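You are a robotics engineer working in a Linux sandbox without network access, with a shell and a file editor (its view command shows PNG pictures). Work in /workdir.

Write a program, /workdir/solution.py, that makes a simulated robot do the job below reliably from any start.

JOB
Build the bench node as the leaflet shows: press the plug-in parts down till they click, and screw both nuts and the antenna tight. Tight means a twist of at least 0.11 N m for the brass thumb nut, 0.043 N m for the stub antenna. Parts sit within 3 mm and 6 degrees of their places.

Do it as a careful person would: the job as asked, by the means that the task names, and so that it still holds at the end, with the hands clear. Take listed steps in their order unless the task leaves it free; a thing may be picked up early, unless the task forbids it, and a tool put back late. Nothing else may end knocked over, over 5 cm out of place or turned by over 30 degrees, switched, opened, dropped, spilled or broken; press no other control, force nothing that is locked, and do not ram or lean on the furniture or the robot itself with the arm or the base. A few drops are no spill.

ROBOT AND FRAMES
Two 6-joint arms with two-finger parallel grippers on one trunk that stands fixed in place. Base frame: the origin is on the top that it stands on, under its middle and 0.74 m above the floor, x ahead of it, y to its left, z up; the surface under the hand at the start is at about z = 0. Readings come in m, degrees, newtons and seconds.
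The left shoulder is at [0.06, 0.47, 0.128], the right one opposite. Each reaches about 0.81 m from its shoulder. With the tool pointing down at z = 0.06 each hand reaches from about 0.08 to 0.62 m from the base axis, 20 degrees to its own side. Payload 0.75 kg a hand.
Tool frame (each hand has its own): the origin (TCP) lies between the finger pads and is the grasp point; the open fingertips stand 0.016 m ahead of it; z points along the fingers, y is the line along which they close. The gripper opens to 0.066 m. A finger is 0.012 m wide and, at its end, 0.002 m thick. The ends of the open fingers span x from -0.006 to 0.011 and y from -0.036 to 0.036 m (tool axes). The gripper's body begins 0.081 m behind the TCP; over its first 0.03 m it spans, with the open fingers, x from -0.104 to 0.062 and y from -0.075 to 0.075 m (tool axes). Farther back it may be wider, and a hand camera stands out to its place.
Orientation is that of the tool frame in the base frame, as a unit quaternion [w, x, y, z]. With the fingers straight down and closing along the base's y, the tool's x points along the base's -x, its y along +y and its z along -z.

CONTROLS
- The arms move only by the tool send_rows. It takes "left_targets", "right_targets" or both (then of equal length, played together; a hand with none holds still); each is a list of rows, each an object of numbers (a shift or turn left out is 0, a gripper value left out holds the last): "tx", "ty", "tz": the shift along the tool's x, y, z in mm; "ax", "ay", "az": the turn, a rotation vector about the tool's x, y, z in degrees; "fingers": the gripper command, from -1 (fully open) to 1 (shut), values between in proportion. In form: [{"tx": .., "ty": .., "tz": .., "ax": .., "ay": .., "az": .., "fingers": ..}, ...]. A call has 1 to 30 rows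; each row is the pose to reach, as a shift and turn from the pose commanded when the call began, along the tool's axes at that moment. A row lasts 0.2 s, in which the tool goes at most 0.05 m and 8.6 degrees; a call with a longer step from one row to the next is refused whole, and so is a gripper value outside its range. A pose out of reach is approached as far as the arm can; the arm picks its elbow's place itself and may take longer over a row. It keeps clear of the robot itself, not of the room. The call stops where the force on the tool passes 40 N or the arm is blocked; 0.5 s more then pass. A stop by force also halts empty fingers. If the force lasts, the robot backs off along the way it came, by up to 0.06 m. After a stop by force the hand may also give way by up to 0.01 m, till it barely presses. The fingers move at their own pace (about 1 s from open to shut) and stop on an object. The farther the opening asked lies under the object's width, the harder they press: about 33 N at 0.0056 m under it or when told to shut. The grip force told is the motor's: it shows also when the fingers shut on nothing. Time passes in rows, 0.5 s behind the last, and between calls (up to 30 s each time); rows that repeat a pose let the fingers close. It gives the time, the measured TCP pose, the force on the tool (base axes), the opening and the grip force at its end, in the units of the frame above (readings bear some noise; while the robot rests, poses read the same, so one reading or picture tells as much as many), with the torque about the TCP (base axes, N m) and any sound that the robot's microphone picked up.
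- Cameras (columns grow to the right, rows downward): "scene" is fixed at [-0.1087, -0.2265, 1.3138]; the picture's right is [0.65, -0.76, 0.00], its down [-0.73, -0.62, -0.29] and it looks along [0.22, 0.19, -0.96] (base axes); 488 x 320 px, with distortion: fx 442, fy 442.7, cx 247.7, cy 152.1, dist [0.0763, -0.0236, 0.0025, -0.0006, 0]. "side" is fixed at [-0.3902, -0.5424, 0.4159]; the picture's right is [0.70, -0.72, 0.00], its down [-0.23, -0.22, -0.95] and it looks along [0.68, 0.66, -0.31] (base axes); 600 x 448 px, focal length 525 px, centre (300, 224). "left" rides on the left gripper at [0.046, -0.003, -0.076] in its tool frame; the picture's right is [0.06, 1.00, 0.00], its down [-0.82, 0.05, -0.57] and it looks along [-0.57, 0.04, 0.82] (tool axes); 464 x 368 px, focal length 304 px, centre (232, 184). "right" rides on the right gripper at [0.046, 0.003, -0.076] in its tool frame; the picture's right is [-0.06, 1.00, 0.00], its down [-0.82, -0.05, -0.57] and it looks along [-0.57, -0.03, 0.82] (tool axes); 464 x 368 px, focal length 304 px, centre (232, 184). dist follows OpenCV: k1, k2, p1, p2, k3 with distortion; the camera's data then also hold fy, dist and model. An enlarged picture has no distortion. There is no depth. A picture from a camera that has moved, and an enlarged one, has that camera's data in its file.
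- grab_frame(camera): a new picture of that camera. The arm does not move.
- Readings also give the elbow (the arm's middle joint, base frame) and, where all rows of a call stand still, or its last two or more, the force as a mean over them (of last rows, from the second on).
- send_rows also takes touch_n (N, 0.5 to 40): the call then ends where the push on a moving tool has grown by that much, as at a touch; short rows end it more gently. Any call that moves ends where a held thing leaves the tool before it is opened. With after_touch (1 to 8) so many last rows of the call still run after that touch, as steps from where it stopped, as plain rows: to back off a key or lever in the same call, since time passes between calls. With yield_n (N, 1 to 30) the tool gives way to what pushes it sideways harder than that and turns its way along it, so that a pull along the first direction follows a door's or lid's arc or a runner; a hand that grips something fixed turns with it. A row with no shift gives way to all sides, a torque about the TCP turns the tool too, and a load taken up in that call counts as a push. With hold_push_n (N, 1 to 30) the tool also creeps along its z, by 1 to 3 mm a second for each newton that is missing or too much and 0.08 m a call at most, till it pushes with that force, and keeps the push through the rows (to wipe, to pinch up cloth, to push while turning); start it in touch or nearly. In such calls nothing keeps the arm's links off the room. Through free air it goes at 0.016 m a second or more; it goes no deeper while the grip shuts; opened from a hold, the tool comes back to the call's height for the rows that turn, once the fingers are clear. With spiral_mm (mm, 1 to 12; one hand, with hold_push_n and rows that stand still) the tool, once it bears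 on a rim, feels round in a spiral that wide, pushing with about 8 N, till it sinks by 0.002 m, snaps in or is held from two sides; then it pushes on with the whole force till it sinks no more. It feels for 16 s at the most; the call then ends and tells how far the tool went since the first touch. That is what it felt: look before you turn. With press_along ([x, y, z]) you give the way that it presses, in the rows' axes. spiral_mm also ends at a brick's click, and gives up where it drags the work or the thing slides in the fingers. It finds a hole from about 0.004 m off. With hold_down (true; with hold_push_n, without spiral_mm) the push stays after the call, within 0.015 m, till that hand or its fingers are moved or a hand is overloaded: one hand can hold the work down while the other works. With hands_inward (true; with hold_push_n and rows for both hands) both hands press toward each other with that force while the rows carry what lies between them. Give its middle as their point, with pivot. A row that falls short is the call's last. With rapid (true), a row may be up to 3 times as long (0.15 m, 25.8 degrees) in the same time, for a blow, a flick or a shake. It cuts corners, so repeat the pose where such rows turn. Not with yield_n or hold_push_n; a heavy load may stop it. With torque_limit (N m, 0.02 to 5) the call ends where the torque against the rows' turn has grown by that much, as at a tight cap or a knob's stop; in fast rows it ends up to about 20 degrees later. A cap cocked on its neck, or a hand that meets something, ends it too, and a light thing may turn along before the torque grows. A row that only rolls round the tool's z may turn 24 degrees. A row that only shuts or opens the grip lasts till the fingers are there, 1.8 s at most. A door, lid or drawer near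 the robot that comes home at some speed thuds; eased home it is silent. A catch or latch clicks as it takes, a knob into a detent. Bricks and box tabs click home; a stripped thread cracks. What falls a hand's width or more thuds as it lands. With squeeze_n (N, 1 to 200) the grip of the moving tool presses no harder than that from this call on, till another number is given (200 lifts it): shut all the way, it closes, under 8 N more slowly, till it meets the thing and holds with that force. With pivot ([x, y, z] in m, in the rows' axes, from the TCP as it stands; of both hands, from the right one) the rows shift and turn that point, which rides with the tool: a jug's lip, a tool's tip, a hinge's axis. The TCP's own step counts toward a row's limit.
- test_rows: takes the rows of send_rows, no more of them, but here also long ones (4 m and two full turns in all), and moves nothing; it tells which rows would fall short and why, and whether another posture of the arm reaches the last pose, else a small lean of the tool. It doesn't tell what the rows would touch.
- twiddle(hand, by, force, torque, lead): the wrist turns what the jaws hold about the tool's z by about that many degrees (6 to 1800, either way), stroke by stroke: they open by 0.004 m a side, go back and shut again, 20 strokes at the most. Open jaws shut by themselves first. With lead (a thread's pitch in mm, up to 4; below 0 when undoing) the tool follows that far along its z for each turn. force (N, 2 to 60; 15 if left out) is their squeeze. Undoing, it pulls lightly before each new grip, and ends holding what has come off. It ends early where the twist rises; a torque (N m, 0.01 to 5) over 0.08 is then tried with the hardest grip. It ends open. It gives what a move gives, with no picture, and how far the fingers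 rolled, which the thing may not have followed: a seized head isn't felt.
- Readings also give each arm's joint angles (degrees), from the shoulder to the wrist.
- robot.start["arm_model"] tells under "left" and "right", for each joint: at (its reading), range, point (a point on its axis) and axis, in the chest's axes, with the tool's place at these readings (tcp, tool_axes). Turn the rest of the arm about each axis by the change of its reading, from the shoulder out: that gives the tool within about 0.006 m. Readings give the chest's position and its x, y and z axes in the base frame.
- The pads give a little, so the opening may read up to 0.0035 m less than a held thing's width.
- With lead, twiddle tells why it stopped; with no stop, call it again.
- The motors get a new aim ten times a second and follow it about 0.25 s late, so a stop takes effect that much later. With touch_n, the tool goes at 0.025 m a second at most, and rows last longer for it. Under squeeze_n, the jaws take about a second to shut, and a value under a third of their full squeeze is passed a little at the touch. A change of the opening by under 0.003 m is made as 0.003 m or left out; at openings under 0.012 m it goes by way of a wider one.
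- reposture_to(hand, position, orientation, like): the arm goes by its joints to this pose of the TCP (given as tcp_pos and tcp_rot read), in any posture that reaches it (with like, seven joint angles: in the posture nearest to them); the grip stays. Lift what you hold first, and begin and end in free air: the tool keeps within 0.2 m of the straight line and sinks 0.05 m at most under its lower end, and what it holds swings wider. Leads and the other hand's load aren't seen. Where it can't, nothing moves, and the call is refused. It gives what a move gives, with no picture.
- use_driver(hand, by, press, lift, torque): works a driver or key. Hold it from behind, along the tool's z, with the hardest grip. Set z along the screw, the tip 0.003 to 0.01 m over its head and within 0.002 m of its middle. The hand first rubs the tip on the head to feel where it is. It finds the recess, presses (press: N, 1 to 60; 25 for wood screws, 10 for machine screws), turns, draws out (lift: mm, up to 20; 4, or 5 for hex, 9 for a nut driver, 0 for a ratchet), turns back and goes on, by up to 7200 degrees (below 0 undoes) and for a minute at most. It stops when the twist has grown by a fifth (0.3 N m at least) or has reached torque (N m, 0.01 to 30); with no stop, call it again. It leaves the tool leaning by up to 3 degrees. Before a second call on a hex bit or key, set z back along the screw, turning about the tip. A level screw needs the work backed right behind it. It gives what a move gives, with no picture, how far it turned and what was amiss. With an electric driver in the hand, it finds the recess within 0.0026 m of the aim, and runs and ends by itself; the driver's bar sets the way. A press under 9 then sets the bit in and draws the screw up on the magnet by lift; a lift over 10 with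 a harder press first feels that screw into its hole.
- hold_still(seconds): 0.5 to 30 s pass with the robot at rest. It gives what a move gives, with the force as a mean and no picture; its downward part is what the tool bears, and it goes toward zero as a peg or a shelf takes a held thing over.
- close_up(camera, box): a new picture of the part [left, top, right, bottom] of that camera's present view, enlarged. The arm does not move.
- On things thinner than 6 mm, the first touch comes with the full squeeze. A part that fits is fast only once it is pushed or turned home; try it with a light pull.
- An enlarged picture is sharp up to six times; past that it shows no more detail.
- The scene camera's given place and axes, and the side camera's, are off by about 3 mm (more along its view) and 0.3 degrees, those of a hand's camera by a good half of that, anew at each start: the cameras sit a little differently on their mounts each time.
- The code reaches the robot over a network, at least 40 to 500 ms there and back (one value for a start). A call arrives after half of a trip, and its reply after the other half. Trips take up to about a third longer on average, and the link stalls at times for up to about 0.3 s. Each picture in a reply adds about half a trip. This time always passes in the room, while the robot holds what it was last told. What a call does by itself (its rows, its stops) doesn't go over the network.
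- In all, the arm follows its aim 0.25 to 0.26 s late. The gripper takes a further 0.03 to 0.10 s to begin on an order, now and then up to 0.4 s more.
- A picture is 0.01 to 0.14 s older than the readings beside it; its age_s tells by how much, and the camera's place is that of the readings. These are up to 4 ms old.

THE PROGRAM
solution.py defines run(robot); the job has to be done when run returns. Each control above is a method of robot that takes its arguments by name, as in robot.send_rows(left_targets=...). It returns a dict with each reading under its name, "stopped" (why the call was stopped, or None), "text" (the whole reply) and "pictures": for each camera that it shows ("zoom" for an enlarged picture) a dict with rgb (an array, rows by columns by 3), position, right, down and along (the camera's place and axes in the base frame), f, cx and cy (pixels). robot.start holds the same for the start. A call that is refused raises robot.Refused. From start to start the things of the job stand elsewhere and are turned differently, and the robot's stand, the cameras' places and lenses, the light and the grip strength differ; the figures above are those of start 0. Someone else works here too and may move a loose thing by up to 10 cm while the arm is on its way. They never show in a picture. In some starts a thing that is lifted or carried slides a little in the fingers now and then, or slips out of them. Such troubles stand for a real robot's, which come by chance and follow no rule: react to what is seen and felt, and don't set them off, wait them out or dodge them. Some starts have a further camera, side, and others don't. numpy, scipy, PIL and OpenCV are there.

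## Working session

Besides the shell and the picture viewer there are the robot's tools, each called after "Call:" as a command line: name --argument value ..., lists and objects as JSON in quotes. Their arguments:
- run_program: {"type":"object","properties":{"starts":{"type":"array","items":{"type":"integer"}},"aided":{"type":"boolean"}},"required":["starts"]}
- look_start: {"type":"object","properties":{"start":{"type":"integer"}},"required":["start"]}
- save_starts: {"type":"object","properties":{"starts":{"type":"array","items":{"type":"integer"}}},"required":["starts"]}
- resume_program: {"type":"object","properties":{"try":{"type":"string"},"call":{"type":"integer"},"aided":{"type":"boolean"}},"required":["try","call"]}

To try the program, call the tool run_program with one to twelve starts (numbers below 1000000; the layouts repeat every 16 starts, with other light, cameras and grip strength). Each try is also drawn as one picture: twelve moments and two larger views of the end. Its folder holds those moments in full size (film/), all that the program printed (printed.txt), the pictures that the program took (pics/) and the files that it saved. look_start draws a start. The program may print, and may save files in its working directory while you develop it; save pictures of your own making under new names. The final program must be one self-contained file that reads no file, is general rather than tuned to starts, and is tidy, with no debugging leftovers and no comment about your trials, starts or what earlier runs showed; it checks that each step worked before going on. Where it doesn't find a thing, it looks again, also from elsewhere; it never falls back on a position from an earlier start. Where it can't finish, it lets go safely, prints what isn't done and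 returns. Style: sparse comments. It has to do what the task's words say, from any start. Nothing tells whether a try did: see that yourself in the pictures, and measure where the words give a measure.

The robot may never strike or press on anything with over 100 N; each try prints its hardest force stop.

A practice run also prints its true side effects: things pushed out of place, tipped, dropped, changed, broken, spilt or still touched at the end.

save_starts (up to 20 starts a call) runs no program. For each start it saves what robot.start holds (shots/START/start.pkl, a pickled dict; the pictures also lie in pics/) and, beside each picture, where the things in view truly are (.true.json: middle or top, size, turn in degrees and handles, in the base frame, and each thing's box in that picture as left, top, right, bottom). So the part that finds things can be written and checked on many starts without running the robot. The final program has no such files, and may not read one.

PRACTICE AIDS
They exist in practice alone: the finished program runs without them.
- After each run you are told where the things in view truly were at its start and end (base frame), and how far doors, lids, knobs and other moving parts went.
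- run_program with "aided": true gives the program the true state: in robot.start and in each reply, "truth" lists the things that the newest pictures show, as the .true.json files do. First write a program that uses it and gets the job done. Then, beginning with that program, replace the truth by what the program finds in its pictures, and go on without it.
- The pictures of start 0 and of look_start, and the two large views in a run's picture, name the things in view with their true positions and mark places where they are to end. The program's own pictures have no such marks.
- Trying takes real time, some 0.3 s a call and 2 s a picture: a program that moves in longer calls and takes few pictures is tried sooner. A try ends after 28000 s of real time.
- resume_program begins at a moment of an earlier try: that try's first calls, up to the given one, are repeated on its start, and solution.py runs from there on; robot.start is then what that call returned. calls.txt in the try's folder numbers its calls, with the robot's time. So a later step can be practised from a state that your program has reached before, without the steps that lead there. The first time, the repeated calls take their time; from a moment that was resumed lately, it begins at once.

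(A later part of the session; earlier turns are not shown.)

```bash
cd /workdir && cat src/e_vision.py src/f_arm.py
```

```text
# ---------------------------------------------------------------- pictures

def tone(rgb):
    return np.log(rgb + np.float32(30))


def hue(toned):
    """Two colour differences and the brightness."""
    return np.stack([toned[..., 0] - toned[..., 1], toned[..., 2] - toned[..., 1], toned.mean(-1)], -1)


def grown(mask, by):
    return cv2.dilate(mask, np.ones((2 * by + 1,) * 2))


class View:
    """A picture without distortion, balanced so that the bench has its own colour."""

    def __init__(self, picture, T, bench, blockers=()):
        self.T, self.blockers = T, list(blockers)
        self.f, self.centre = picture["f"], np.array([picture["cx"], picture["cy"]]) - 0.5
        self.rgb = np.asarray(picture["rgb"], np.float32)
        self.size = np.array(self.rgb.shape[1::-1])
        self.balance(bench)

    def balance(self, bench):
        few = self.rgb[::4, ::4].reshape(-1, 3)
        for width in (0.12, 0.07):
            off = hue(tone(few)) - hue(tone(np.asarray(bench, np.float32)))
            near = (norm(off[:, :2], axis=1) < width) & (np.abs(off[:, 2]) < 0.35)
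            if near.mean() > 0.12:
                bench = np.median(few[near], axis=0)
        self.bench = bench
        self.image = tone(self.rgb * (COLOUR[0] / bench).astype(np.float32))
        self.blurred = {}

    def blur(self, sigma):
        if sigma not in self.blurred:
            self.blurred[sigma] = cv2.GaussianBlur(self.image, (0, 0), sigma)
        return self.blurred[sigma]

    def project(self, points):
        q = apply(inv(self.T), points)
        return q[..., :2] / np.maximum(q[..., 2:], 1) * self.f + self.centre

    def rays(self, pixels):
        u = (np.asarray(pixels, float) - self.centre) / self.f
        return np.concatenate([u, np.ones_like(u[..., :1])], -1) @ self.T[:3, :3].T

    def onto(self, pixels, z):
        rays = self.rays(pixels)
        return self.T[:3, 3] + rays * ((z - self.T[2, 3]) / rays[..., 2:])

    def inside(self, pixels, margin=0):
        return ((pixels >= margin) & (pixels <= self.size - 1 - margin)).all(-1)

    def pixel(self, point):
        return max(apply(inv(self.T), point)[2], 10) / self.f

    def cover(self, solids, scale, counts=lambda solid: 1):
        """1 where one of the solids that count lies uppermost in the picture."""
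        mask = np.zeros(np.round(self.size[::-1] * scale).astype(int), np.float32)
        for solid in sorted(solids, key=lambda s: s.corners[:, 2].max()):
            if apply(inv(self.T), solid.corners)[:, 2].min() > 1:
                polygon = cv2.convexHull(np.round(self.project(solid.corners) * scale).astype(np.int32))
                cv2.fillConvexPoly(mask, polygon, float(counts(solid)))
        return mask

    def free(self, scale=1.0):
        """1 where the fingers don't hide the scene."""
        return 1 - grown(self.cover(self.blockers, scale), 2)

    def paints(self):
        """The likeness to each paint, at half the size."""
        return likeness(cv2.GaussianBlur(cv2.resize(self.image, None, fx=0.5, fy=0.5, interpolation=cv2.INTER_AREA), (0, 0), 0.7))

    def edges(self, solids, T, others=(), spacing=5.0):
        """The outline of solids at T that lies in the picture; others may hide it."""
        pixel = self.pixel(apply(T, corners(solids).mean(0)))
        others = moved(self.blockers + list(others), inv(T))
        points, across, *rest = outline(solids, apply(inv(T), self.T[:3, 3]), pixel, others, spacing)
        at = self.project(apply(T, points))
        normal = unit(self.project(apply(T, points + 0.1 * across)) - at)
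        keep = self.inside(at, 3)
        return [a[keep] for a in (points, at, normal, *rest)]

    def steps(self, at, normal, near, far, reach, count=3):
        """The clearest colour steps within reach across each point: where they lie and how clear they are."""
        stride = max(1.0, round(reach / (2.7 * count)))
        s = np.arange(-np.ceil(reach / stride) - 2, np.ceil(reach / stride) + 3) * stride
        image, along = self.blur(0.7 * stride), normal[:, ::-1] * [-1, 1]
        profile = 0
        for k in (-1.5, 0, 1.5):
            u = ((at + k * along)[:, None] + s[:, None] * normal[:, None]).astype(np.float32)
            profile = profile + cv2.remap(image, u[..., 0], u[..., 1], cv2.INTER_LINEAR, None, cv2.BORDER_REPLICATE)
        slope = (profile[:, 2:] - profile[:, :-2]) / 3
        size = norm(slope, axis=2)
        expected = tone(COLOUR[far]) - tone(COLOUR[near])
        trust = (np.minimum(TRUST[near], TRUST[far]) * np.minimum(norm(expected, axis=1) / 0.7, 1))[:, None]
        size *= 1 - trust * np.clip(0.55 - (unit(slope) * unit(expected)[:, None]).sum(2), 0, 0.85)
        a, b, c = size[:, :-2], size[:, 1:-1], size[:, 2:]
        peaks = np.where((b > a) & (b >= c), b, 0)
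        best = np.argsort(-peaks, axis=1)[:, :count]
        fine = s[2:-2] + stride * np.clip(0.5 * (a - c) / np.minimum(a - 2 * b + c, -1e-6), -0.5, 0.5)
        height = np.take_along_axis(peaks, best, 1)
        clear = height ** 2 / (height ** 2 + 0.11 ** 2) * np.sqrt(height / (height[:, :1] + 1e-6))
        return np.take_along_axis(fine, best, 1), clear


class Fit:
    """A pose, the share of its outline that the pictures bear out, that outline's length and the pose's spread."""

    def __init__(self, T, support=0.0, length=0.0, spread=None):
        self.T, self.support, self.length, self.score = T, support, length, 0.0
        self.spread = np.eye(6) * 1e4 if spread is None else spread


def fit(views, solids, T, reaches=(10, 5, 3), others=(), loose=(30, 30, 30, 20, 20, 20), axes=None, prior=None):
    """Pull the outline onto the pictures' edges. loose is the doubt about the prior: shifts and turns along axes."""
    prior = T if prior is None else prior
    axes = np.kron(np.eye(2), np.eye(3) if axes is None else axes[:3, :3])
    stiff = axes @ np.diag(1.0 / np.square(np.array(loose, float))) @ axes.T
    result = Fit(T)
    for reach in reaches:
        found = []
        for view in views:
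            points, at, normal, weight, near, far = view.edges(solids, T, others, max(4.0, reach * 0.7))
            if len(points):
                found.append((view, points, at, normal, weight, *view.steps(at, normal, near, far, reach)))
        if sum(len(f[1]) for f in found) < 8:
            return Fit(T)
        for width in np.maximum(reach * np.array([0.7, 0.5, 0.35, 0.25]), 0.9):
            H = stiff.copy()
            g = -stiff @ np.r_[T[:3, 3] - prior[:3, 3], rotvec(T[:3, :3] @ prior[:3, :3].T)]
            held = total = length = 0.0
            for view, points, at, normal, weight, offsets, clear in found:
                P = apply(T, points)
                now = view.project(P)
                miss = offsets - ((now - at) * normal).sum(1)[:, None]
                merit = clear / (1 + (miss / width) ** 2) ** 2
                pick = merit.argmax(1)[:, None]
                miss, merit = np.take_along_axis(miss, pick, 1)[:, 0], np.take_along_axis(merit, pick, 1)[:, 0]
                depth = apply(inv(view.T), P)[:, 2:]
                pull = np.c_[normal * view.f, -(normal * (now - view.centre)).sum(1)] / depth @ view.T[:3, :3].T
                J = np.c_[pull, np.radians(np.cross(P - T[:3, 3], pull))]
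                w = weight * merit / (1.5 + (0.15 * view.f / depth[:, 0]) ** 2)
                H += (J.T * w) @ J
                g += (J.T * w) @ miss
                slack = 1.3 + 0.12 * view.f / depth[:, 0]
                held += (weight * np.take_along_axis(clear, pick, 1)[:, 0] * (np.abs(miss) < slack)).sum()
                total += weight.sum()
                length += (weight * depth[:, 0]).sum() / view.f * max(4.0, reach * 0.7)
            step = np.linalg.solve(H, g)
            T = pose(rot(step[3:]) @ T[:3, :3], T[:3, 3] + step[:3])
            result = Fit(T, held / total, length, np.linalg.inv(H))
    return result


def likeness(toned):
    """For each paint, how well each pixel matches it, from 0 to 1."""
    h = hue(toned)
    maps = []
    for name, colour in zip(PAINTS, COLOUR):
        best = 0
        shades = {"bench": (0.6, 0.8, 1.0, 1.2), "black": (0.4, 1, 1.7), "finger": (0.4, 1.0),
                  "metal": (0.45, 0.65, 0.9, 1.25), "white": (0.6, 0.85, 1.1)}.get(name, (0.45, 0.7, 1.0, 1.3))
        for shade in shades:
            for glare in (0,) if name in ("bench", "finger") else (0, 25):
                off = h - hue(tone(colour * np.float32(shade) + np.float32(glare)))
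                width = 0.075 if name == "bench" else 0.09 + 0.13 * norm(hue(tone(colour))[:2])
                best = np.maximum(best, np.exp(-0.5 * ((off[..., 0] ** 2 + off[..., 1] ** 2) / np.float32(width ** 2)
                                                       + (off[..., 2] / 0.2) ** 2)))
        maps.append(best)
    return np.array(maps, np.float32)


class Finder:
    """Slides rendered guesses over a reduced cut of a picture and scores their edges and colours."""

    def __init__(self, view, point, radius, reach, pixel):
        self.view, self.scale = view, min(1.0, view.pixel(point) / pixel)
        self.reach = int(np.ceil(reach / view.pixel(point) * self.scale))
        half = int(1.5 * radius / view.pixel(point) * self.scale) + self.reach + 4
        self.corner = np.round((view.project(point) + 0.5) * self.scale).astype(int) - half
        small = cv2.resize(view.image, None, fx=self.scale, fy=self.scale, interpolation=cv2.INTER_AREA)
        cut = np.c_[np.eye(2), -self.corner]
        smooth = cv2.GaussianBlur(cv2.warpAffine(small, cut, (2 * half, 2 * half), borderMode=cv2.BORDER_REPLICATE), (0, 0), 0.7)
        gx, gy = (cv2.Sobel(smooth, cv2.CV_32F, *d, scale=0.25) for d in ((1, 0), (0, 1)))
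        maps = []
        for a in np.arange(8) * np.pi / 8:
            c, s = np.float32(np.cos(a)), np.float32(np.sin(a))
            edge = np.maximum(norm(c * gx + s * gy, axis=2) - norm(c * gy - s * gx, axis=2), 0)
            edge = edge ** 2 / (edge ** 2 + 0.12 ** 2)
            maps.append(0.5 * (edge + cv2.dilate(edge, np.ones((3, 3)))) - 0.3)
        busy = norm(np.c_[gx, gy], axis=2) ** 2
        maps.append(0.1 - busy / (busy + 0.17 ** 2))
        like = likeness(smooth)
        floor = np.array([0.15 if t > 0.5 else 0.45 for t in TRUST], np.float32)[:, None, None]
        colour = like * (1 - 0.6 * like[0]) - floor * like[0] - 0.35 * (1 - like) * (TRUST > 0.5)[:, None, None]
        colour[PAINT["hole"]] = 0
        self.maps = (np.concatenate([np.array(maps), colour]) * cv2.warpAffine(view.free(self.scale), cut, (2 * half, 2 * half)))
        self.maps = self.maps.astype(np.float32)

    def template(self, solids, T):
        view, spacing = self.view, 2.5 / self.scale
        eye, pixel = apply(inv(T), view.T[:3, 3]), view.pixel(T[:3, 3])
        points, across, weight, _, _ = outline(solids, eye, pixel, (), spacing)
        at = view.project(apply(T, points))
        normal = view.project(apply(T, points + 0.1 * across)) - at
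        bins = np.round(np.arctan2(normal[:, 1], normal[:, 0]) * 8 / np.pi).astype(int) % 8
        low, high = at.min(0), at.max(0)
        step = max(spacing * 0.7, np.sqrt(np.prod(high - low) / 200))
        grid = np.stack(np.meshgrid(*(np.arange(a + step / 2, b + 1, step) for a, b in zip(low, high))), -1).reshape(-1, 2)
        _, paint, _, which = cast(solids, eye, view.rays(grid) @ T[:3, :3])
        grid, paint = grid[which >= 0], paint[which >= 0]
        plain = grid[cKDTree(at).query(grid)[0] > 1.1 * spacing]
        at = np.round((np.r_[at, plain, grid] + 0.5) * self.scale - 0.5).astype(int) - self.corner
        weight = np.r_[0.55 * weight / weight.sum(), np.full(len(plain) + len(grid), 0.45 / max(len(grid), 1))]
        return np.r_[bins, np.full(len(plain), 8), 9 + paint], at, weight

    def rate(self, solids, T):
        layers, at, weight = self.template(solids, T)
        at = np.clip(at, 0, self.maps.shape[1] - 1)
        return weight @ self.maps[layers, at[:, 1], at[:, 0]]

    def slide(self, solids, T, count):
        """The best places for the guess T within reach and at the same height, with their scores."""
        layers, at, weight = self.template(solids, T)
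        at = np.clip(at - self.reach, 0, self.maps.shape[1] - 2 * self.reach - 1)
        windows = np.lib.stride_tricks.sliding_window_view(self.maps, (2 * self.reach + 1,) * 2, (1, 2))
        score = np.tensordot(weight.astype(np.float32), windows[layers, at[:, 1], at[:, 0]], 1)
        peaks = np.argwhere(score >= cv2.dilate(score, np.ones((5, 5))))
        peaks = peaks[np.argsort(-score[tuple(peaks.T)])[:count]]
        middle = apply(T, corners(solids).mean(0))
        places = self.view.onto(self.view.project(middle) + (peaks[:, ::-1] - self.reach) / self.scale, middle[2])
        return [(score[y, x], shift(*(place - middle)) @ T) for (y, x), place in zip(peaks, places)]


def refine(views, kind, T, doubt, loose, others=(), axes=None, prior=None):
    """Fit a pose that may be off by about doubt (mm). Turns are about the thing's middle."""
    first = np.clip(doubt / min(view.pixel(T[:3, 3]) for view in views), 3.5, 30)
    reaches = np.r_[np.geomspace(first, 3, 2 + int(first > 7) + int(first > 15)), 3]
    centre = shift(*kind.middle)
    result = fit(views, moved(kind.solids, inv(centre)), T @ centre, reaches, others, loose, axes,
                 None if prior is None else prior @ centre)
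    result.T = result.T @ inv(centre)
    return result


def search(view, kind, guesses, reach, loose, others=(), tries=3, pixel=None):
    """The best fit among the guesses, each slid within reach; its merit joins colours and edges."""
    pixel = pixel or np.clip(kind.radius / 28, 0.5, 1.8)
    finder = Finder(view, apply(guesses[0], kind.middle), kind.radius, reach, pixel)
    scored = sorted((place for T in guesses for place in finder.slide(kind.solids, T, tries)), key=lambda place: -place[0])
    fits = []
    for score, T in scored[:tries]:
        if not fits or score > scored[0][0] - 0.1:
            fits.append(refine([view], kind, T, 2.5 * pixel, loose, others))
            fits[-1].score = score
    return max(fits, key=lambda f: f.score + f.support)


def identify(view, kind, guesses, reach, loose):
    """The best fit among coarse guesses of how a thing lies; its score joins colours and edges."""
    pixel, point = max(kind.radius / 17, view.pixel(apply(guesses[0], kind.middle))), apply(guesses[0], kind.middle)
    coarse, fine = (Finder(view, point, kind.radius, reach + extra, size) for extra, size in ((0, pixel), (4, pixel * 0.6)))

    def rated(T, doubt):
        found = refine([view], kind, T, doubt, loose)
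        found.score = (fine.rate(kind.solids, found.T) + found.support
                       + 0.2 * np.log(0.01 + found.support * found.length / kind.radius / 8))
        return found

    scored, lies = sorted((coarse.slide(kind.solids, T, 1)[0] for T in guesses), key=lambda place: -place[0]), {}
    for score, T in scored:
< truncated lines 277-281 >
...best[0].score > 0.7:
        close = Finder(view, apply(best[0].T, kind.middle), 1.2 * kind.radius, 6, pixel * 0.6)
        best += [rated(T, pixel) for found in best[:3] for _, T in close.slide(kind.solids, found.T, 2)]
    return max(best, key=lambda f: f.score)


def hops(view, kind, T, others):
    """Small level shifts and turns of a pose, the best first, that would put more of its outline on edges."""
    points, at, normal, weight, near, far = view.edges(kind.solids, T, others)
    if len(points) < 8:
        return []
    P, pixel = apply(T, points), view.pixel(apply(T, kind.middle))
    offsets, clear = view.steps(at, normal, near, far, 4.5 / pixel, 8)
    middle = P.mean(0)
    spin = np.cross(Z, P - middle)
    arm = np.sqrt(np.square(spin).sum(1).mean())
    J = np.array([((view.project(P + 0.1 * way) - at) * normal).sum(1) * 10 for way in (X, Y, spin / arm)])
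    grid = np.stack(np.meshgrid(*(np.arange(-n, n + 1) * 0.3 for n in (14, 14, 5)), indexing="ij"), -1)
    ticks = np.arange(-6, 6, 0.05)
    profile = (clear[:, None] / (1 + ((ticks[:, None] - offsets[:, None] * pixel) / (0.25 + pixel)) ** 4)).max(2)
    score = profile[np.arange(len(P)), np.clip((grid @ J * pixel + 6) / 0.05, 0, len(ticks) - 1).astype(int)] @ weight
    peaks = (score >= maximum_filter(score, 3)) & (score > 0.85 * score.max())
    return [shift(*middle + (x, y, 0)) @ turn(Z * np.degrees(a / arm)) @ shift(*-middle) @ T
            for x, y, a in grid[peaks][np.argsort(-score[peaks])[:3]] if norm((x, y, a)) > 0.5]


def locate(view, kind, T, doubt, loose, others, prior):
    """Fit a thing whose place is known within doubt. Close edges mislead, so several starts are tried."""
    def best(starts, reach):
        return max((refine([view], kind, start, reach, loose, others, prior=prior) for start in starts),
                   key=lambda f: f.support, default=Fit(T))

    found = best([T], min(doubt, 3))
    if doubt > 3 or found.support < 0.7:
        finder = Finder(view, apply(T, kind.middle), kind.radius, max(doubt, 7), max(0.6, doubt / 15))
        slid = sorted(finder.slide(kind.solids, T, 3), key=lambda place: -place[0])
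        found = max(found, best([start for score, start in slid if score > slid[0][0] - 0.06], 1.5), key=lambda f: f.support)
    for _ in range(3):
        other = best(hops(view, kind, found.T, others), 0.7)
        if other.support < found.support + 0.005:
            break
        found = other
    show(view, kind, found, "check", others, T)  #D
    return found


def stitch(tiles):
    """Join 2 x 2 tiles, each with an exposure of its own."""
    def joined(a, b):
        bright = (a[:, -1].mean(1) > 50) & (b[:, 0].mean(1) > 50)
        gain = np.median((a[bright, -1] + 1) / (b[bright, 0] + 1), axis=0) if bright.sum() > 10 else 1
        return np.hstack([a, b * gain]).swapaxes(0, 1)

    return joined(*(joined(*(np.float32(tile) for tile in row)) for row in tiles))


# ---------------------------------------------------------------- arms

STIFFNESS = np.radians([130.0, 280.0, 230.0, 40.0, 100.0, 12.0])
CENTRE = np.array([280.0, 0.0, 60.0])
SHOULDER, WRIST = np.eye(6)[[1, 5]]


class Trouble(Exception):
    """A move or a check went wrong; the step is taken up again."""


class Resisted(Trouble):
    """A turn met the twist at which it was to end."""


class Friction:
    """How far the joints trail their aims, learnt by a Kalman filter.

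    Its state: the error of the commanded pose as it is reckoned, each joint's sag and each joint's dead band."""

    def __init__(self, side):
        self.side, self.state = side, np.r_[np.zeros(12), np.ones(6)]
        self.spread = np.diag(np.r_[np.zeros(6), 0.05, 0.3, 0.15, 0.1, 0.1, 0.05, 0.4, 0.2, [0.4] * 4] ** 2)
        self.doubt(4, 0.5)

    def doubt(self, mm, degrees):
        self.spread[:6], self.spread[:, :6] = 0, 0
        self.spread[:6, :6] = np.diag(np.repeat([mm, degrees], 3) ** 2)

    def model(self, q):
        reach = norm((chain(self.side, q)[1][4] - shoulder(self.side))[:2])
        return (np.array([0, -0.0018 * reach, -0.25, 0, 0, 0]),
                np.array([0.09, 0.35 + 0.0016 * reach, 0.22, 0.12, 0.1, 0.1]))

    def lead(self, q, way):
        sag, band = self.model(q)
        return sag + self.state[6:12] + way * band * np.clip(self.state[12:], 0.3, 2.5)

    def learn(self, q, way, trailed, distance):
        """Take in a move that ended in free air. Returns the correction of the commanded pose."""
        drift = np.array([0.3, 1, 1, 0.7, 0.7, 0.3]) * (0.02 + 0.004 * distance)
        self.spread[6:12, 6:12] += np.diag(drift ** 2)
        H = np.c_[-np.linalg.pinv(jacobian(self.side, q, CENTRE)), np.eye(6), np.diag(way * self.model(q)[1])][way != 0]
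        noise = np.diag(np.array([0.07, 0.13, 0.13, 0.11, 0.13, 0.11])[way != 0] ** 2) * (1 + min(distance, 20) / 10)
        gain = self.spread @ H.T @ np.linalg.inv(H @ self.spread @ H.T + noise)
        self.state += gain @ np.clip(trailed - self.lead(q, way), -1.5, 1.5)[way != 0]
        self.spread -= gain @ H @ self.spread
        error, self.state[:6] = self.state[:6].copy(), 0
        return pose(rot(error[3:]), CENTRE + error[:3]) @ shift(*-CENTRE)


class Arm:
    """One arm and its camera. Poses are true ones: the joints' readings corrected by their offsets."""

    def __init__(self, robot, side):
        self.robot, self.side = robot, side
        self.offsets, self.lean, self.friction, self.clicks = np.zeros(6), np.zeros(3), Friction(side), 0
        self.read(robot.start)
        self.sent = chain(side, self.q)[0]
        self.camera = robot.start["pictures"][side]
        u, _, vt = np.linalg.svd(np.c_[self.camera["right"], self.camera["down"], self.camera["along"]])
        self.eye = inv(self.sent) @ pose(u @ vt, np.array(self.camera["position"]) * 1000)
        self.bench, self.load, self.hold = COLOUR[0], None, None

    def read(self, reply):
        """The joint readings are coarse; the tool's reading refines them."""
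        w, x, y, z = reply[self.side + "_tcp_rot"]
        told = pose(Rotation.from_quat([x, y, z, w]).as_matrix(), np.array(reply[self.side + "_tcp_pos"]) * 1000)
        q = np.delete(reply[self.side + "_joint angles"], 2) * np.where(JOINT_AXES[:, 1], 1, -SIDE[self.side])
        T, weight = chain(self.side, q)[0], np.repeat([1 / 0.12, 1 / 0.05], 3)
        J = jacobian(self.side, q, T[:3, 3]) * weight[:, None]
        miss = np.r_[told[:3, 3] - T[:3, 3], rotvec(told @ inv(T))] * weight
        self.q = q + np.linalg.solve(J.T @ J + np.eye(6) / 0.03 ** 2, J.T @ miss)
        self.width = reply[self.side + "_grip_width"] * 1000
        self.force = np.array(reply.get(self.side + "_mean force", reply[self.side + "_force"]))  #D
        self.clicks += "snap" in reply.get("text", "")
        self.reply = reply

    def pose_at(self, q):
        return chain(self.side, q + self.offsets)[0]

    @property
    def pose(self):
        return self.pose_at(self.q)

    @property
    def aim(self):
        return solve_joints(self.side, self.sent)

    @property
    def grip(self):
        return Grip(inv(self.hold), None, self.width + 1, WIDEST, 0.0)

    def joints(self, T):
        return solve_joints(self.side, T) - self.offsets

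    def room(self, T):
        return joint_room(self.side, self.joints(T)).min(-1)

    def send(self, aims, opening=None, turn_rate=7.8, **options):
        """Play joint aims as rows."""
        poses = []
        for aim in aims:
            last, T = poses[-1] if poses else self.sent, chain(self.side, aim)[0]
            n = int(np.ceil(max(np.array(gap(last, T)) / (44, turn_rate)) + 1e-6))
            poses += [blend(last, T, (i + 1) / n) for i in range(n)]
        for first in range(0, len(poses), 30):
            rows = [inv(self.sent) @ T for T in poses[first:first + 30]]
            rows = [dict(zip(("tx", "ty", "tz", "ax", "ay", "az"), map(float, np.r_[D[:3, 3], rotvec(D)]))) for D in rows]
            if opening is not None:
                rows = [dict(row, fingers=float(np.clip(1 - 2 * opening / WIDEST, -1, 1))) for row in rows]
            self.read(self.robot.send_rows(**{self.side + "_targets": rows}, **options))
            self.sent, stop = poses[first:first + 30][-1], self.reply["stopped"]
            if stop or "out of reach" in self.reply["text"]:
                self.sent = chain(self.side, self.q)[0]
                self.friction.doubt(4, 0.5)
                raise (Resisted if "torque grew" in (stop or "") else Trouble)(stop or "a pose was out of reach")

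    def follow(self, path, opening=None, free=True, wiggle=0.0):
        """Go along joint postures, leading each joint by as much as its friction holds it back.

        A wiggle of the last joint at the end brings the others closer to their aims."""
        start = q = self.q
        aim, way, aims = self.aim, np.zeros(6), []
        before = path[-2] if len(path) > 1 else q
        ease = (0.55, 0.85) if np.abs(path[-1] - before).max() > 0.6 else ()
        for goal in [*path[:-1], *(before + share * (path[-1] - before) for share in ease), path[-1]]:
            going = np.abs(goal - q) > 0.035
            way = np.where(going, np.sign(goal - q), way)
            slack = q + self.friction.lead(q, 0.6 * way)
            if not aims and (slack[1] - aim[1]) * way[1] > 0.3:
                aims.append(np.where((slack - aim) * way > 0, slack, aim))
            q = np.where(going, goal, q)
            aim = np.where(way != 0, q + self.friction.lead(q, way), aim)
            aims.append(aim)
        if wiggle:
            aims[-1:] = [aim + WRIST * wiggle * share for share in (1, -1, 0.5, 0)]
            way[5] = 0
        self.send(aims + aims[-1:], opening)
        if free and way.any():
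            self.sent = self.friction.learn(self.q, way, aim - self.q, np.abs(self.q - start).max()) @ self.sent
        trace(self, start, path[-1], way)  #D

    def line(self, T, stride=12.0):
        here = self.pose
        n = int(np.ceil(max(np.array(gap(here, T)) / (stride, 6.0)) + 1e-6))
        return self.joints(np.array([blend(here, T, (i + 1) / n) for i in range(n)]))

    def move(self, T, stride=12.0, opening=None, free=True):
        self.follow(self.line(T, stride), opening, free)

    def miss(self, T, point=PAD):
        return apply(T, point) - apply(self.pose, point)

    def lever(self, point):
        """How a point on the tool moves for one degree of each joint."""
        return jacobian(self.side, self.q + self.offsets, apply(self.pose, point))[:3]

    def poise(self, T, point, within, tries=10):
        """Hover just over T, where a dip of the shoulder alone brings the point to its place.

        The joints stick and slip, so only the first three correct, and only as far as is needed."""
        for n in range(tries):
            J, miss = self.lever(point), self.miss(T, point)
            height, aside = -miss[2], miss - J[:, 1] * miss[2] / J[2, 1]
            askew = gap(self.pose, self.pose_at(self.joints(T) + SHOULDER * height / J[2, 1]))[1]
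            note("   poise", n, aside[:2], height, askew)  #D
            if askew > 0.7 + 0.05 * n or norm(aside) > 3.5:
                self.follow([self.joints(T) + SHOULDER * 3.5 / J[2, 1]], wiggle=1.5)
            elif 0.6 < height < 5 and norm(aside) < within * (1 + 0.1 * n):
                return
            else:
                step = np.linalg.solve(J[:, :3], aside)
                step *= norm(J[:2, :3], axis=0) * np.abs(step) > 0.55 * within
                then = height + J[2, 2] * step[2]
                step[1] = 0 if 1.3 < then < 4.7 else (3.2 - then) / J[2, 1]
                self.follow([self.q + np.r_[step, 0, 0, 0]], wiggle=1.5)

    def dip(self, depth, point=PAD, free=False):
        """Lower a point on the tool by the shoulder alone."""
        step, n = SHOULDER * -depth / self.lever(point)[2, 1], int(abs(depth) / 2) + 1
        self.follow([self.q + step * (i + 1) / n for i in range(n)], free=free, wiggle=0.9)

    def settle(self, T, point):
        """Dip or rise till a point on the tool is level with its place at T."""
        for _ in range(4):
            low = self.miss(T, point)[2]
            if not -0.7 < low < 1.3:
                self.dip(np.clip(-low - 0.2, -4, 4), point)

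    def roll(self, by, rows, **options):
        """Turn the last joint alone; tells whether a twist ended the turn."""
        try:
            self.send([self.aim + WRIST * by * (i + 1) / rows for i in range(rows)], None, 23.9, **options)
        except Resisted:
            return True
        return False

    def fingers(self, opening):
        self.send([self.aim], opening)

    def let_go(self, play):
        self.load.T, self.load = self.pose @ self.hold, None
        self.fingers(min(self.width + 2 + 2 * play, WIDEST))

    def push(self, force, point, rows=4):
        """Press down at a point on the tool with the joints' springs, so that no force goes sideways."""
        give = np.degrees(self.lever(point)[2]) / 1000 * -force / STIFFNESS
        start, goal = self.aim, self.q + self.friction.lead(self.q, 0.5 * np.sign(give) * SHOULDER) + give
        self.send([start + (goal - start) * min((i + 1) / rows, 1) for i in range(rows + 2)])

    def snap(self, box):
        """A picture of a part of the camera's view, with the joints' readings and the opening that go with it."""
        return self.robot.close_up(camera=self.side, box=[float(v) for v in box])["pictures"]["zoom"], self.q, self.width

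    def view(self, picture, q, width):
        tool = self.pose_at(q)
        load = moved(self.load.kind.solids, self.hold) if self.load else []
        view = View(picture, tool @ self.eye, self.bench, moved(finger_solids(width) + load, tool))
        self.bench = view.bench
        return view

    def box_round(self, points, margin):
        """The part of the camera's view that shows the points and a margin round them."""
        seen = apply(inv(self.pose @ self.eye), points)
        depth, size = np.maximum(seen[:, 2:], 20), np.array(self.camera["rgb"].shape[1::-1])
        at = seen[:, :2] / depth * self.camera["f"] + (self.camera["cx"], self.camera["cy"])
        low, high = (np.clip(f(at + sign * margin * self.camera["f"] / depth, axis=0), 0, size)
                     for f, sign in ((np.min, -1), (np.max, 1)))
        span = size * np.clip(((high - low) / size).max(), 0.17, 1)
        corner = np.clip((low + high - span) / 2, 0, size - span)
        return np.r_[corner, corner + span]

    def look(self, points, margin):
        return self.view(*self.snap(self.box_round(points, margin)))

    def panorama(self):
        """The camera's whole view at twice the size."""
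        w, h = np.array(self.camera["rgb"].shape[1::-1]) / 2
        tiles = [[self.snap((x, y, x + w, y + h))[0] for x in (0, w)] for y in (0, h)]
        rgb = stitch([[tile["rgb"] for tile in row] for row in tiles])
        return self.view(dict(tiles[0][0], rgb=rgb), self.q, self.width)
```

```bash
cd /workdir && sed -n 268,286p src/e_vision.py; cat src/g_plan.py src/h_sight.py src/h_zfind.py
```

```text
    def rated(T, doubt):
        found = refine([view], kind, T, doubt, loose)
        found.score = (fine.rate(kind.solids, found.T) + found.support
                       + 0.2 * np.log(0.01 + found.support * found.length / kind.radius / 8))
        return found

    scored, lies = sorted((coarse.slide(kind.solids, T, 1)[0] for T in guesses), key=lambda place: -place[0]), {}
    for score, T in scored:
        fits = lies.setdefault(tuple(T[2, :3].round(1)), [])
        if score > scored[0][0] - 0.22 and len(fits) < (5 if score > scored[0][0] - 0.06 else 2):
            fits.append(rated(T, 2.2 * pixel))
    best = sorted((max(fits, key=lambda f: f.score) for fits in lies.values() if fits), key=lambda f: -f.score)
    if best[0].score > 0.7:
        close = Finder(view, apply(best[0].T, kind.middle), 1.2 * kind.radius, 6, pixel * 0.6)
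        best += [rated(T, pixel) for found in best[:3] for _, T in close.slide(kind.solids, found.T, 2)]
    return max(best, key=lambda f: f.score)


# ---------------------------------------------------------------- planning

GRID, GRID_SIZE = np.array([-150.0, -750.0]), (900, 1500)
BACK, LIFT, PLAY = 45.0, 40.0, 3.5


class Thing:
    """sure: seen close up since it was last disturbed. seated: on the node. fast: home for good."""

    def __init__(self, kind, T=None):
        self.kind, self.T, self.origin = kind, T, T
        self.sure = self.missing = self.seated = self.fast = False

    @property
    def middle(self):
        return apply(self.T, self.kind.middle)

    def solids(self):
        return moved(self.kind.solids, self.T)

    def hull(self):
        return apply(self.T, self.kind.hull)


def paint_on(grid, points, value):
    polygon = cv2.convexHull(np.round((points[:, :2] - GRID)[:, ::-1] * 16).astype(np.int32))
    cv2.fillConvexPoly(grid, polygon, float(value), cv2.LINE_8, 4)


def fixtures():
    """Heights of what stands round the work: the robot's pole and arm bases, the leaflets and the bins."""
    x, y = np.ogrid[:GRID_SIZE[0], :GRID_SIZE[1]]
    x, y = x + GRID[0], y + GRID[1]
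    heights = np.clip((x - 488) * 1.9, 0, 270) + 0 * y
    heights = np.maximum(heights, np.where((x > 488) & (y > 60), 85, 0))
    heights = np.maximum(heights, np.where(y < -470, np.clip((x - 440) * 1.9, 0, 270), 0))
    for middle, radius, height in (((0, 0), 52, 50), ((0, 0), 40, 110), ((-25, 0), 45, 600), ((60, 470), 110, 12),
                                   ((60, -470), 110, 12), ((60, 470), 75, 400), ((60, -470), 75, 400)):
        heights = np.maximum(heights, np.where(np.hypot(x - middle[0], y - middle[1]) < radius, height, 0))
    return heights.astype(np.float32)


FIXTURES = fixtures()


class Relief:
    """Heights over the bench on a 1 mm grid, widened a little for the fingers and more for the rest of the hand."""

    def __init__(self, ground, things):
        heights = np.zeros(GRID_SIZE, np.float32)
        for solid in sorted((s for thing in things for s in thing.solids()), key=lambda s: s.corners[:, 2].max()):
            paint_on(heights, solid.corners, solid.corners[:, 2].max())
        self.heights = np.maximum(heights, ground)
        self.near = cv2.dilate(np.maximum(heights, FIXTURES), cv2.getStructuringElement(cv2.MORPH_CROSS, (3, 3)))
        self.far = cv2.dilate(self.heights, np.ones((25, 25)))

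    @staticmethod
    def at(grid, points):
        cell = np.clip(np.round(points[..., :2] - GRID).astype(np.int32), 0, np.array(GRID_SIZE) - 1)
        return grid[cell[..., 0], cell[..., 1]]

    def over(self, grid, poses, points):
        """The least height of the points over the grid, for each pose."""
        P = (points @ poses[..., :3, :3].swapaxes(-1, -2) + poses[..., None, :3, 3]).astype(np.float32)
        return (P[..., 2] - self.at(grid, P)).min(-1)

    def clearance(self, poses, width, load=()):
        points = np.concatenate([BODY, finger_points(width)[::3], np.reshape(load, (-1, 3))])
        return self.over(self.far, poses, points)


def lean_of(poses):
    return np.degrees(np.arccos(np.clip(-poses[..., 2, 2], -1, 1)))


def grip_costs(arm, relief, kind, grips, poses, rise=LIFT, care=1.0, play=PLAY, slack=0.0):
    """For each pose of a thing and each grip: what taking or leaving it there costs, and the tool's pose for that.

    slack eases the margins, for a grip that has already been taken."""
    G = np.array([grip.G for grip in grips])
    tools = np.asarray(poses)[:, None, None] @ kind.symmetry[None, None] @ G[None, :, None]
    costs = np.full(tools.shape[:3], np.inf)
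    n, g, s = np.nonzero((tools[..., 2, 2] < -np.cos(np.radians(61 + 4 * slack))) & (np.abs(tools[..., 2, 1]) < 0.45))
    T = tools[n, g, s]
    q = arm.joints(T)
    room = np.min([joint_room(arm.side, v) for v in (q, arm.joints(T @ shift(z=-BACK)), arm.joints(shift(z=rise) @ T))], 0)
    cost = (np.array([grip.cost for grip in grips])[g] + care * (lean_of(T) / 45) ** 2
            + (1 + care) * np.maximum(1.8 - q[:, 2] / 30, 0) ** 2
            + 0.3 * np.square(np.maximum(1 - room / (5, 10, 15, 20, 20, 30), 0)).sum(1) + 0.1 * (q[:, 3] / 90) ** 2)
    widths = np.array([grip.width for grip in grips])[g]
    for width in set(widths):
        k = np.flatnonzero((widths == width) & (room.min(1) > 1 - slack / 2))
        fingers = np.r_[finger_points(min(width + 2 * play, WIDEST)), finger_points(width)[:36]]
        for part in np.array_split(k, len(k) // 1500 + 1):
            body = relief.over(relief.far, T[part], BODY)
            tips = relief.over(relief.near, T[part], fingers)
            extra = 0.03 * np.maximum(15 - body, 0) + 0.15 * np.maximum(2.5 - tips, 0)
            costs[n[part], g[part], s[part]] = np.where((tips > 0.9 - slack) & (body > 5 - slack), cost[part] + extra, np.inf)
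    return costs, tools


def route(arm, relief, goal, width):
    """Joint postures that take the hand and its load over everything to the goal."""
    load = apply(arm.hold, arm.load.kind.hull) if arm.load else ()
    ends, hub, best = [arm.pose, goal], np.array([270.0, 240.0 * SIDE[arm.side], 0.0]), (-np.inf, None)
    for level, pull in ((0, 0), (70, 0), (100, 0), (130, 0), (100, 40), (130, 40), (130, 90), (180, 90), (180, 160)):
        ways = [shift(*(unit((hub - T[:3, 3]) * (1, 1, 0)) * pull + Z * max(level - T[2, 3], 0))) @ T for T in ends]
        stops = [arm.q, *arm.joints(np.array(ways)), arm.joints(goal)]
        if level and arm.room(np.array(ways)).min() < 0:
            continue
        legs = []
        for a, b in zip(stops, stops[1:]):
            n = int(np.ceil(max(np.abs(b - a) / (4.5, 4.5, 5.5, 7, 7, 7.2)) - 0.02))
            legs.append([a + (b - a) * (i + 1) / n for i in range(n)])
        poses = np.array([arm.pose_at(q) for q in [stops[1]] + legs[1]])
        clear = relief.clearance(poses, width, load).min()
        if clear > best[0] + 1:
            best = clear, sum(legs, [])
        if clear > 14:
            break
    if best[0] < 0:
        raise Trouble("no clear way for the " + arm.side + " arm")
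    return best[1] or [arm.q]


ATTITUDES = np.array([turn(Z * yaw) @ pose(DOWN) @ turn(Y * pitch) @ turn(X * side) for yaw in range(0, 360, 20)
                      for pitch in (-30, -15, 0, 12, 24, 36, 50) for side in (-30, -15, 0, 15, 30)])


def viewpoints(arm, relief, point, distances, spot=(0, -0.2)):
    """Clear poses from which the camera has the point at that spot of its picture, with the lines of sight."""
    poses = np.repeat(ATTITUDES, len(distances), 0)
    rays = poses[:, :3, :3] @ arm.eye[:3, :3] @ unit(np.r_[spot, 1.0])
    sights = rays * np.tile(distances, len(ATTITUDES))[:, None]
    poses[:, :3, 3] = point - sights - poses[:, :3, :3] @ arm.eye[:3, 3]
    good = np.flatnonzero((arm.room(poses) > 3) & (rays[:, 2] < -0.5))
    good = good[relief.clearance(poses[good], WIDEST) > 25]
    return poses[good], sights[good]


def best_viewpoint(arm, relief, point, distance, bearing):
    poses, sights = viewpoints(arm, relief, point, distance * np.array([0.8, 1, 1.3, 1.7]))
    if not len(poses):
        return np.inf, arm, None
    cost = (np.degrees(np.arccos(np.clip(unit(sights) @ unit(bearing), -1, 1))) / 12 + np.abs(poses[:, 2, 1])
            + 3 * np.abs(np.log(norm(sights, axis=1) / distance)) + np.abs(arm.joints(poses) - arm.q).max(1) / 80)
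    return cost.min(), arm, poses[cost.argmin()]


def free_spots(relief, anchors, radius):
    """Near each anchor, the place with the most bare bench round it."""
    room = cv2.distanceTransform((relief.heights[::5, ::5] < 0.5).astype(np.uint8), cv2.DIST_L2, 5) * 5
    places = np.stack(np.indices(room.shape), -1) * 5.0 + GRID
    merit = np.where(room > radius + 10, np.minimum(room, radius + 55), -np.inf)
    return [places[np.unravel_index((merit - 0.35 * norm(places - a, axis=-1)).argmax(), room.shape)] for a in anchors]


def stages(relief, kind):
    """Poses in which a thing may be put down to be taken anew, with their costs."""
    anchors = [(240, 0), (310, 0), (270, -120), (270, 120), (300, -260), (300, 260)]
    found = []
    for x, y in {tuple(spot) for spot in free_spots(relief, np.array(anchors), kind.radius)}:
        for R, cost in kind.lies:
            for yaw in (0,) if kind.round and abs(R[2, 2]) > 0.99 else range(0, 360, 30):
                if cost is not None:
                    found.append((kind.resting(rot(Z * yaw) @ R, x, y), cost))
    return np.array([T for T, _ in found]), np.array([cost for _, cost in found])


def site_costs(arms, poses):
    """How awkward the work on the node is, for each pose of the chassis: the tool has to stand upright over it."""
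    places = np.array([(x, y, z) for x, y in STUDS + ((-45, 20), (44, -15), (44, 13)) for z in (45, 115)])
    tools = np.tile(pose(DOWN), (len(poses), len(places), 1, 1))
    tools[..., :3, 3] = places @ poses[:, :3, :3].swapaxes(1, 2) + poses[:, None, :3, 3]
    costs = []
    for arm in arms:
        q = arm.joints(tools)
        room = joint_room(arm.side, q)[..., :5]
        cost = np.square(np.maximum(1 - room / (9, 10, 15, 20, 20), 0)).sum(-1) + np.maximum(2.2 - q[..., 2] / 30, 0) ** 2
        costs.append(np.where(room.min(-1) > 1.5, cost, np.inf).reshape(len(poses), -1, 2).max(2))
    return np.min(costs, 0).mean(1)


def sites(arms, relief, chassis):
    """Free places for the chassis, the best first, and their costs."""
    room = cv2.distanceTransform((relief.heights < 0.5).astype(np.uint8), cv2.DIST_L2, 5)
    poses = np.array([shift(x, y) @ spin for spin in spins(24) for x in range(110, 421, 15) for y in range(-360, 361, 15)])
    footprint = np.array([(x, y, 0) for x in np.linspace(-68, 68, 11) for y in np.linspace(-40, 40, 7)])
    spare = relief.over(-room, poses, footprint)
    poses, spare = poses[spare > 10], spare[spare > 10]
    turned = np.abs(wrap(np.degrees(np.arctan2(poses[:, 1, 0], poses[:, 0, 0])) - heading(chassis.T[:3, 0])))
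    costs = (site_costs(arms, poses) + np.maximum(1 - spare / 35, 0) + turned / 200
             + norm(poses[:, :2, 3] - chassis.T[:2, 3], axis=1) / 300)
    best = np.argsort(costs)[:300]
    return poses[best], costs[best]


def plan_carry(arms, relief, thing, direct, shunned):
    """The arm, the grip and the tool's pose that begin the cheapest way to the goal, and the stage it ends at, if any.

    direct holds the cost of reaching the goal for each arm and grip."""
    kind, hop = thing.kind, 1.2
    start = [grip_costs(arm, relief, kind, kind.grips, [thing.T]) for arm in arms]
    for arm, tool in shunned:
        costs, tools = start[arms.index(arm)]
        costs += 2.0 * ((tools[..., :3, :3] * tool[:3, :3]).sum((-1, -2)) > 2.9)
    take, leave = np.array([costs[0].min(1) for costs, _ in start]), direct
    if (take + leave).min() > hop + 0.5:
        poses, extra = stages(relief, kind)
        stage = np.stack([grip_costs(arm, relief, kind, kind.grips, poses)[0].min(2) for arm in arms], 1)
        extra = extra + hop + norm(poses[:, :2, 3] - thing.T[:2, 3], axis=1) / 1000
        for _ in range(4):
            onward = stage + ((stage + leave).min((1, 2)) + extra)[:, None, None]
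            leave = np.minimum(direct, onward.min(0))
    if not np.isfinite((take + leave).min()):
        raise Trouble("no grip takes the " + kind.name + " to its place")
    a, g = np.unravel_index((take + leave).argmin(), take.shape)
    tool = start[a][1][0, g, start[a][0][0, g].argmin()]
    note("plan", kind.name, arms[a].side, "final", direct[a, g] <= leave[a, g], "cost", take[a, g], leave[a, g], "lean", lean_of(tool), "w", kind.grips[g].width)  #D
    return arms[a], kind.grips[g], tool, None if direct[a, g] <= leave[a, g] else poses[onward[:, a, g].argmin()]


# ---------------------------------------------------------------- calibration

TIP = shift(z=16)
OFFSET_DOUBT = np.array([1.5, 1.0, 1.0, 4.0, 4.0, 4.0, 0.2, 0.2, 0.1])


def calibrate_eye(arm, enough):
    """Find the camera's true place on the hand from the open fingertips in its picture."""
    picture, _, width = arm.snap(np.tile(arm.camera["rgb"].shape[1::-1], 2) * (0.2, 0.1, 0.8, 0.7))
    view, fingers = View(picture, arm.eye, arm.bench), moved(finger_solids(width), inv(TIP))
    found = max((fit([view], fingers, shift(*start) @ TIP, (24, 16, 10, 6, 4, 3, 3), loose=(2, 2, 3, 0.2, 0.2, 0.2), prior=TIP)
                 for start in itertools.product((-2, 2), (-1.5, 1.5), (-3, 3))), key=lambda f: f.support)
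    note("eye", arm.side, found.support, found.T[:3, 3] - TIP[:3, 3], rotvec(found.T))  #D
    if found.support > enough:
        arm.eye, arm.lean = TIP @ inv(found.T) @ arm.eye, np.zeros(3)
    return found.support > enough


def adjust_offsets(arms, sightings, board):
    """Joint offsets, turns of the cameras about the fingertips and a level pose of the board that fit all sightings."""
    stiff = np.diag(1 / np.r_[OFFSET_DOUBT, OFFSET_DOUBT, 1e3, 1e3, 1e3] ** 2)
    slack = np.diag(np.square([0.3, 0.3, 0.4, 0.25, 0.25, 0.06]))
    for width in (1e5, 1e4, 300, 40, 15, 15):
        H, misfits = stiff.copy(), []
        g = -stiff @ np.r_[arms[0].offsets, arms[0].lean, arms[1].offsets, arms[1].lean, 0, 0, 0]
        for arm, q, seen, spread in sightings:
            tool = arm.pose_at(q)
            T, tip = tool @ arm.eye @ seen, tool @ TIP
            miss = np.r_[board[:3, 3] - T[:3, 3], rotvec(board @ inv(T))]
            J, k = np.zeros((6, 21)), 9 * arms.index(arm)
            J[:, k:k + 6], J[:, 18:] = jacobian(arm.side, q + arm.offsets, T[:3, 3]), -np.eye(6)[:, [0, 1, 5]]
            J[:, k + 6:k + 9] = np.r_[np.radians(np.cross(tip[:3, :3].T, T[:3, 3] - tip[:3, 3])).T, tip[:3, :3]]
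            W = np.linalg.inv(spread + slack)
            misfits.append(miss @ W @ miss)
            W /= 1 + misfits[-1] / width
            H, g = H + J.T @ W @ J, g + J.T @ W @ miss
        step = np.linalg.solve(H, g)
        for arm, own in zip(arms, step[:18].reshape(2, 9)):
            arm.offsets, arm.lean = arm.offsets + own[:6], arm.lean + own[6:]
            arm.eye = TIP @ turn(own[6:]) @ inv(TIP) @ arm.eye
        board = shift(*step[18:20]) @ board @ turn(Z * step[20])
    note('   misfits', np.array(misfits), [np.square(np.r_[a.offsets, a.lean] / OFFSET_DOUBT).sum().round(1) for a in arms])  #D
    return board, np.median(misfits)


# ---------------------------------------------------------------- finding things

ON_BENCH = (6, 6, 1.5, 0.7, 0.7, 8)
ASKEW = (20, 20, 12, 12, 12, 15)
CHROMA = hue(tone(COLOUR))[:, :2]


def solids_of(things):
    return [solid for thing in things for solid in thing.solids()]


def strange(view, solids):
    """What is neither bench nor finger nor one of the solids, at half the size."""
    known = np.maximum(view.cover(solids, 0.5), view.cover(view.blockers, 0.5))
    return np.clip(1 - 2 * view.paints[0], 0, 1) * (1 - grown(known, int(4 / view.pixel(view.onto(view.centre, 10.0)) / 2) + 1))


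def spots(views, kind, known, count):
    """Places where a kind's paint stands alone and no known thing explains it, each with a view that shows it well."""
    solids, found = solids_of(known), []
    for view in views:
        places = view.onto(np.stack(np.meshgrid(*(np.arange(0.5, n - 1, 2) for n in view.size)), -1), 10.0)
        alike = view.cover(solids, 0.5, lambda solid: norm(CHROMA[solid.paint] - CHROMA[kind.paint]) < 0.35)
        tinted = view.paints[norm(CHROMA - CHROMA[kind.paint], axis=1) < 0.15].max(0)
        share = tinted * (1 - view.paints[0]) * (1 - grown(np.maximum(alike, 1 - view.free(0.5)), 2))
        size = kind.radius / view.pixel(view.onto(view.centre, 10.0)) / 2
        outer, inner = (cv2.boxFilter(strange(view, solids), -1, (int(size * k),) * 2, normalize=False) for k in (3.4, 2.0))
        crowded = (outer - inner) / (7.5 * size ** 2)
        merit = cv2.GaussianBlur(share, (0, 0), 0.45 * size, borderType=cv2.BORDER_CONSTANT) / (1 + (crowded / 0.2) ** 2)
        peaks = (merit >= maximum_filter(merit, int(size) + 2)) & (merit > 0.04) & (Relief.at(FIXTURES, places) < 25)
        found += [(value, view, place) for value, place in zip(merit[peaks], places[peaks])]
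    best = []
    for _, view, place in sorted(found, key=lambda spot: -spot[0]):
        near = [other is view for other, at in best if norm(place - at) < kind.radius + 5]
        if len(near) < 2 and not any(near):
            best.append((view, place))
    return best[:count]


def peg_spots(views, kind, known):
    """Where a round part would be on each free peg, with the view that has it farthest from the fingers and the rim."""
    places = [apply(block.T, (x, 0, 8 + kind.middle[2])) for block in known if block.kind is PEGS and kind.round for x in PEG_XS]
    places = [at for at in places if all(norm((at - thing.middle)[:2]) > 10 for thing in known if thing.kind.round)]
    rooms = [cv2.distanceTransform(np.pad(view.free(0.5), 1).astype(np.uint8), cv2.DIST_L2, 3) for view in views]

    def room(n, at):
        u, v = np.clip(views[n].project(at) / 2 + 1, 0, np.array(rooms[n].shape[::-1]) - 1).astype(int)
        return rooms[n][v, u]

    choices = [(max(range(len(views)), key=lambda n: room(n, at)), at) for at in places]
    return [(views[n], at) for n, at in choices if room(n, at) > 3]


def guesses(eye, kind, place, level, tilts):
    """The ways in which a thing may lie with its middle on the line of sight to a place."""
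    for tilt, R in itertools.product(tilts, kind.attitudes):
        T = kind.resting(R @ rot(tilt), 0, 0, level)
        middle = apply(T, kind.middle)
        yield shift(*eye + (place - eye) * (middle[2] - eye[2]) / (place[2] - eye[2]) - middle) @ T


def level_at(solids, place):
    """The height of the broad top that would bear a thing at a place."""
    return max((s.corners[:, 2].max() for s in solids if np.ptp(s.corners[:, :2], axis=0).max() > 9
                and np.isfinite(cast([s], place + 200 * Z, -Z[None])[0][0])), default=0.0)


def recognise(view, kind, place, reach, known, askew=False):
    """The best fit of a kind that shows near a place, on the bench or on a known thing, and perhaps leaning."""
    eye, solids, small = view.T[:3, 3], solids_of(known), kind.radius < 40
    levels = {0.0, REST_TOP} if kind is COMPUTER else {0.0}
    if small:
        levels = {3 * round(level_at(solids, place + 12 * way) / 3) for way in (0 * Z, X, -X, Y, -Y)}

    def tried(level, tilts, loose):
        found = identify(view, kind, list(guesses(eye, kind, place, level, tilts)), reach, loose)
        middle, own, step = apply(found.T, kind.middle), view.cover(moved(kind.solids, found.T), 0.5), int(2 / view.pixel(place)) + 1
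        ring = grown(own, 2 * step) > grown(own, step)
        found.score -= strange(view, solids)[ring].mean() if ring.any() else 1
        found.score -= 0.12 * (small and abs(level - level_at(solids, middle)) > 3)
        found.score -= any(other.kind is kind and norm((other.middle - middle)[:2]) < kind.radius for other in known)
        return found

    found = max((tried(level, [0 * Z], ON_BENCH) for level in levels), key=lambda f: f.score)
    if askew and found.support < 0.72:
        other = max((tried(level, [0 * Z, X * 20, X * -20, Y * 20, Y * -20], ASKEW) for level in {0.0, level_at(solids, place)}),
                    key=lambda f: f.score)
        found = other if other.score > found.score + 0.08 else found
    return found


def sightings(views, kind, known, count=10, askew=False):
    """Where a kind may be, the likeliest first."""
    fits = [recognise(view, kind, place, 0.7 * kind.radius + 3, known, askew and n < 3)
            for n, (view, place) in enumerate(spots(views, kind, known, count))]
    fits += [recognise(view, kind, place, 6, known) for view, place in peg_spots(views, kind, known)]
    return sorted(fits, key=lambda f: -f.score)


def clutter(views, known):
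    """Heights to keep clear of, where the views show neither bare bench nor a known thing."""
    x, y = np.meshgrid(*(np.arange(0, n, 3) + 1 + start for n, start in zip(GRID_SIZE, GRID)), indexing="ij")
    seen, bare = np.zeros((2, *x.shape))
    for view in views:
        at = view.project(np.stack([x, y, 0 * x], -1)).astype(np.float32) / 2
        shown, odd = (cv2.remap(m, at, None, cv2.INTER_NEAREST) for m in (view.free(0.5), strange(view, solids_of(known))))
        seen, bare = seen + shown, bare + shown * (odd < 0.5)
    heights = np.where(seen == 0, 60, 40 * (bare < 0.4 * seen)).astype(np.float32)
    return cv2.resize(cv2.morphologyEx(heights, cv2.MORPH_OPEN, np.ones((3, 3))), GRID_SIZE[::-1], interpolation=cv2.INTER_NEAREST)
```

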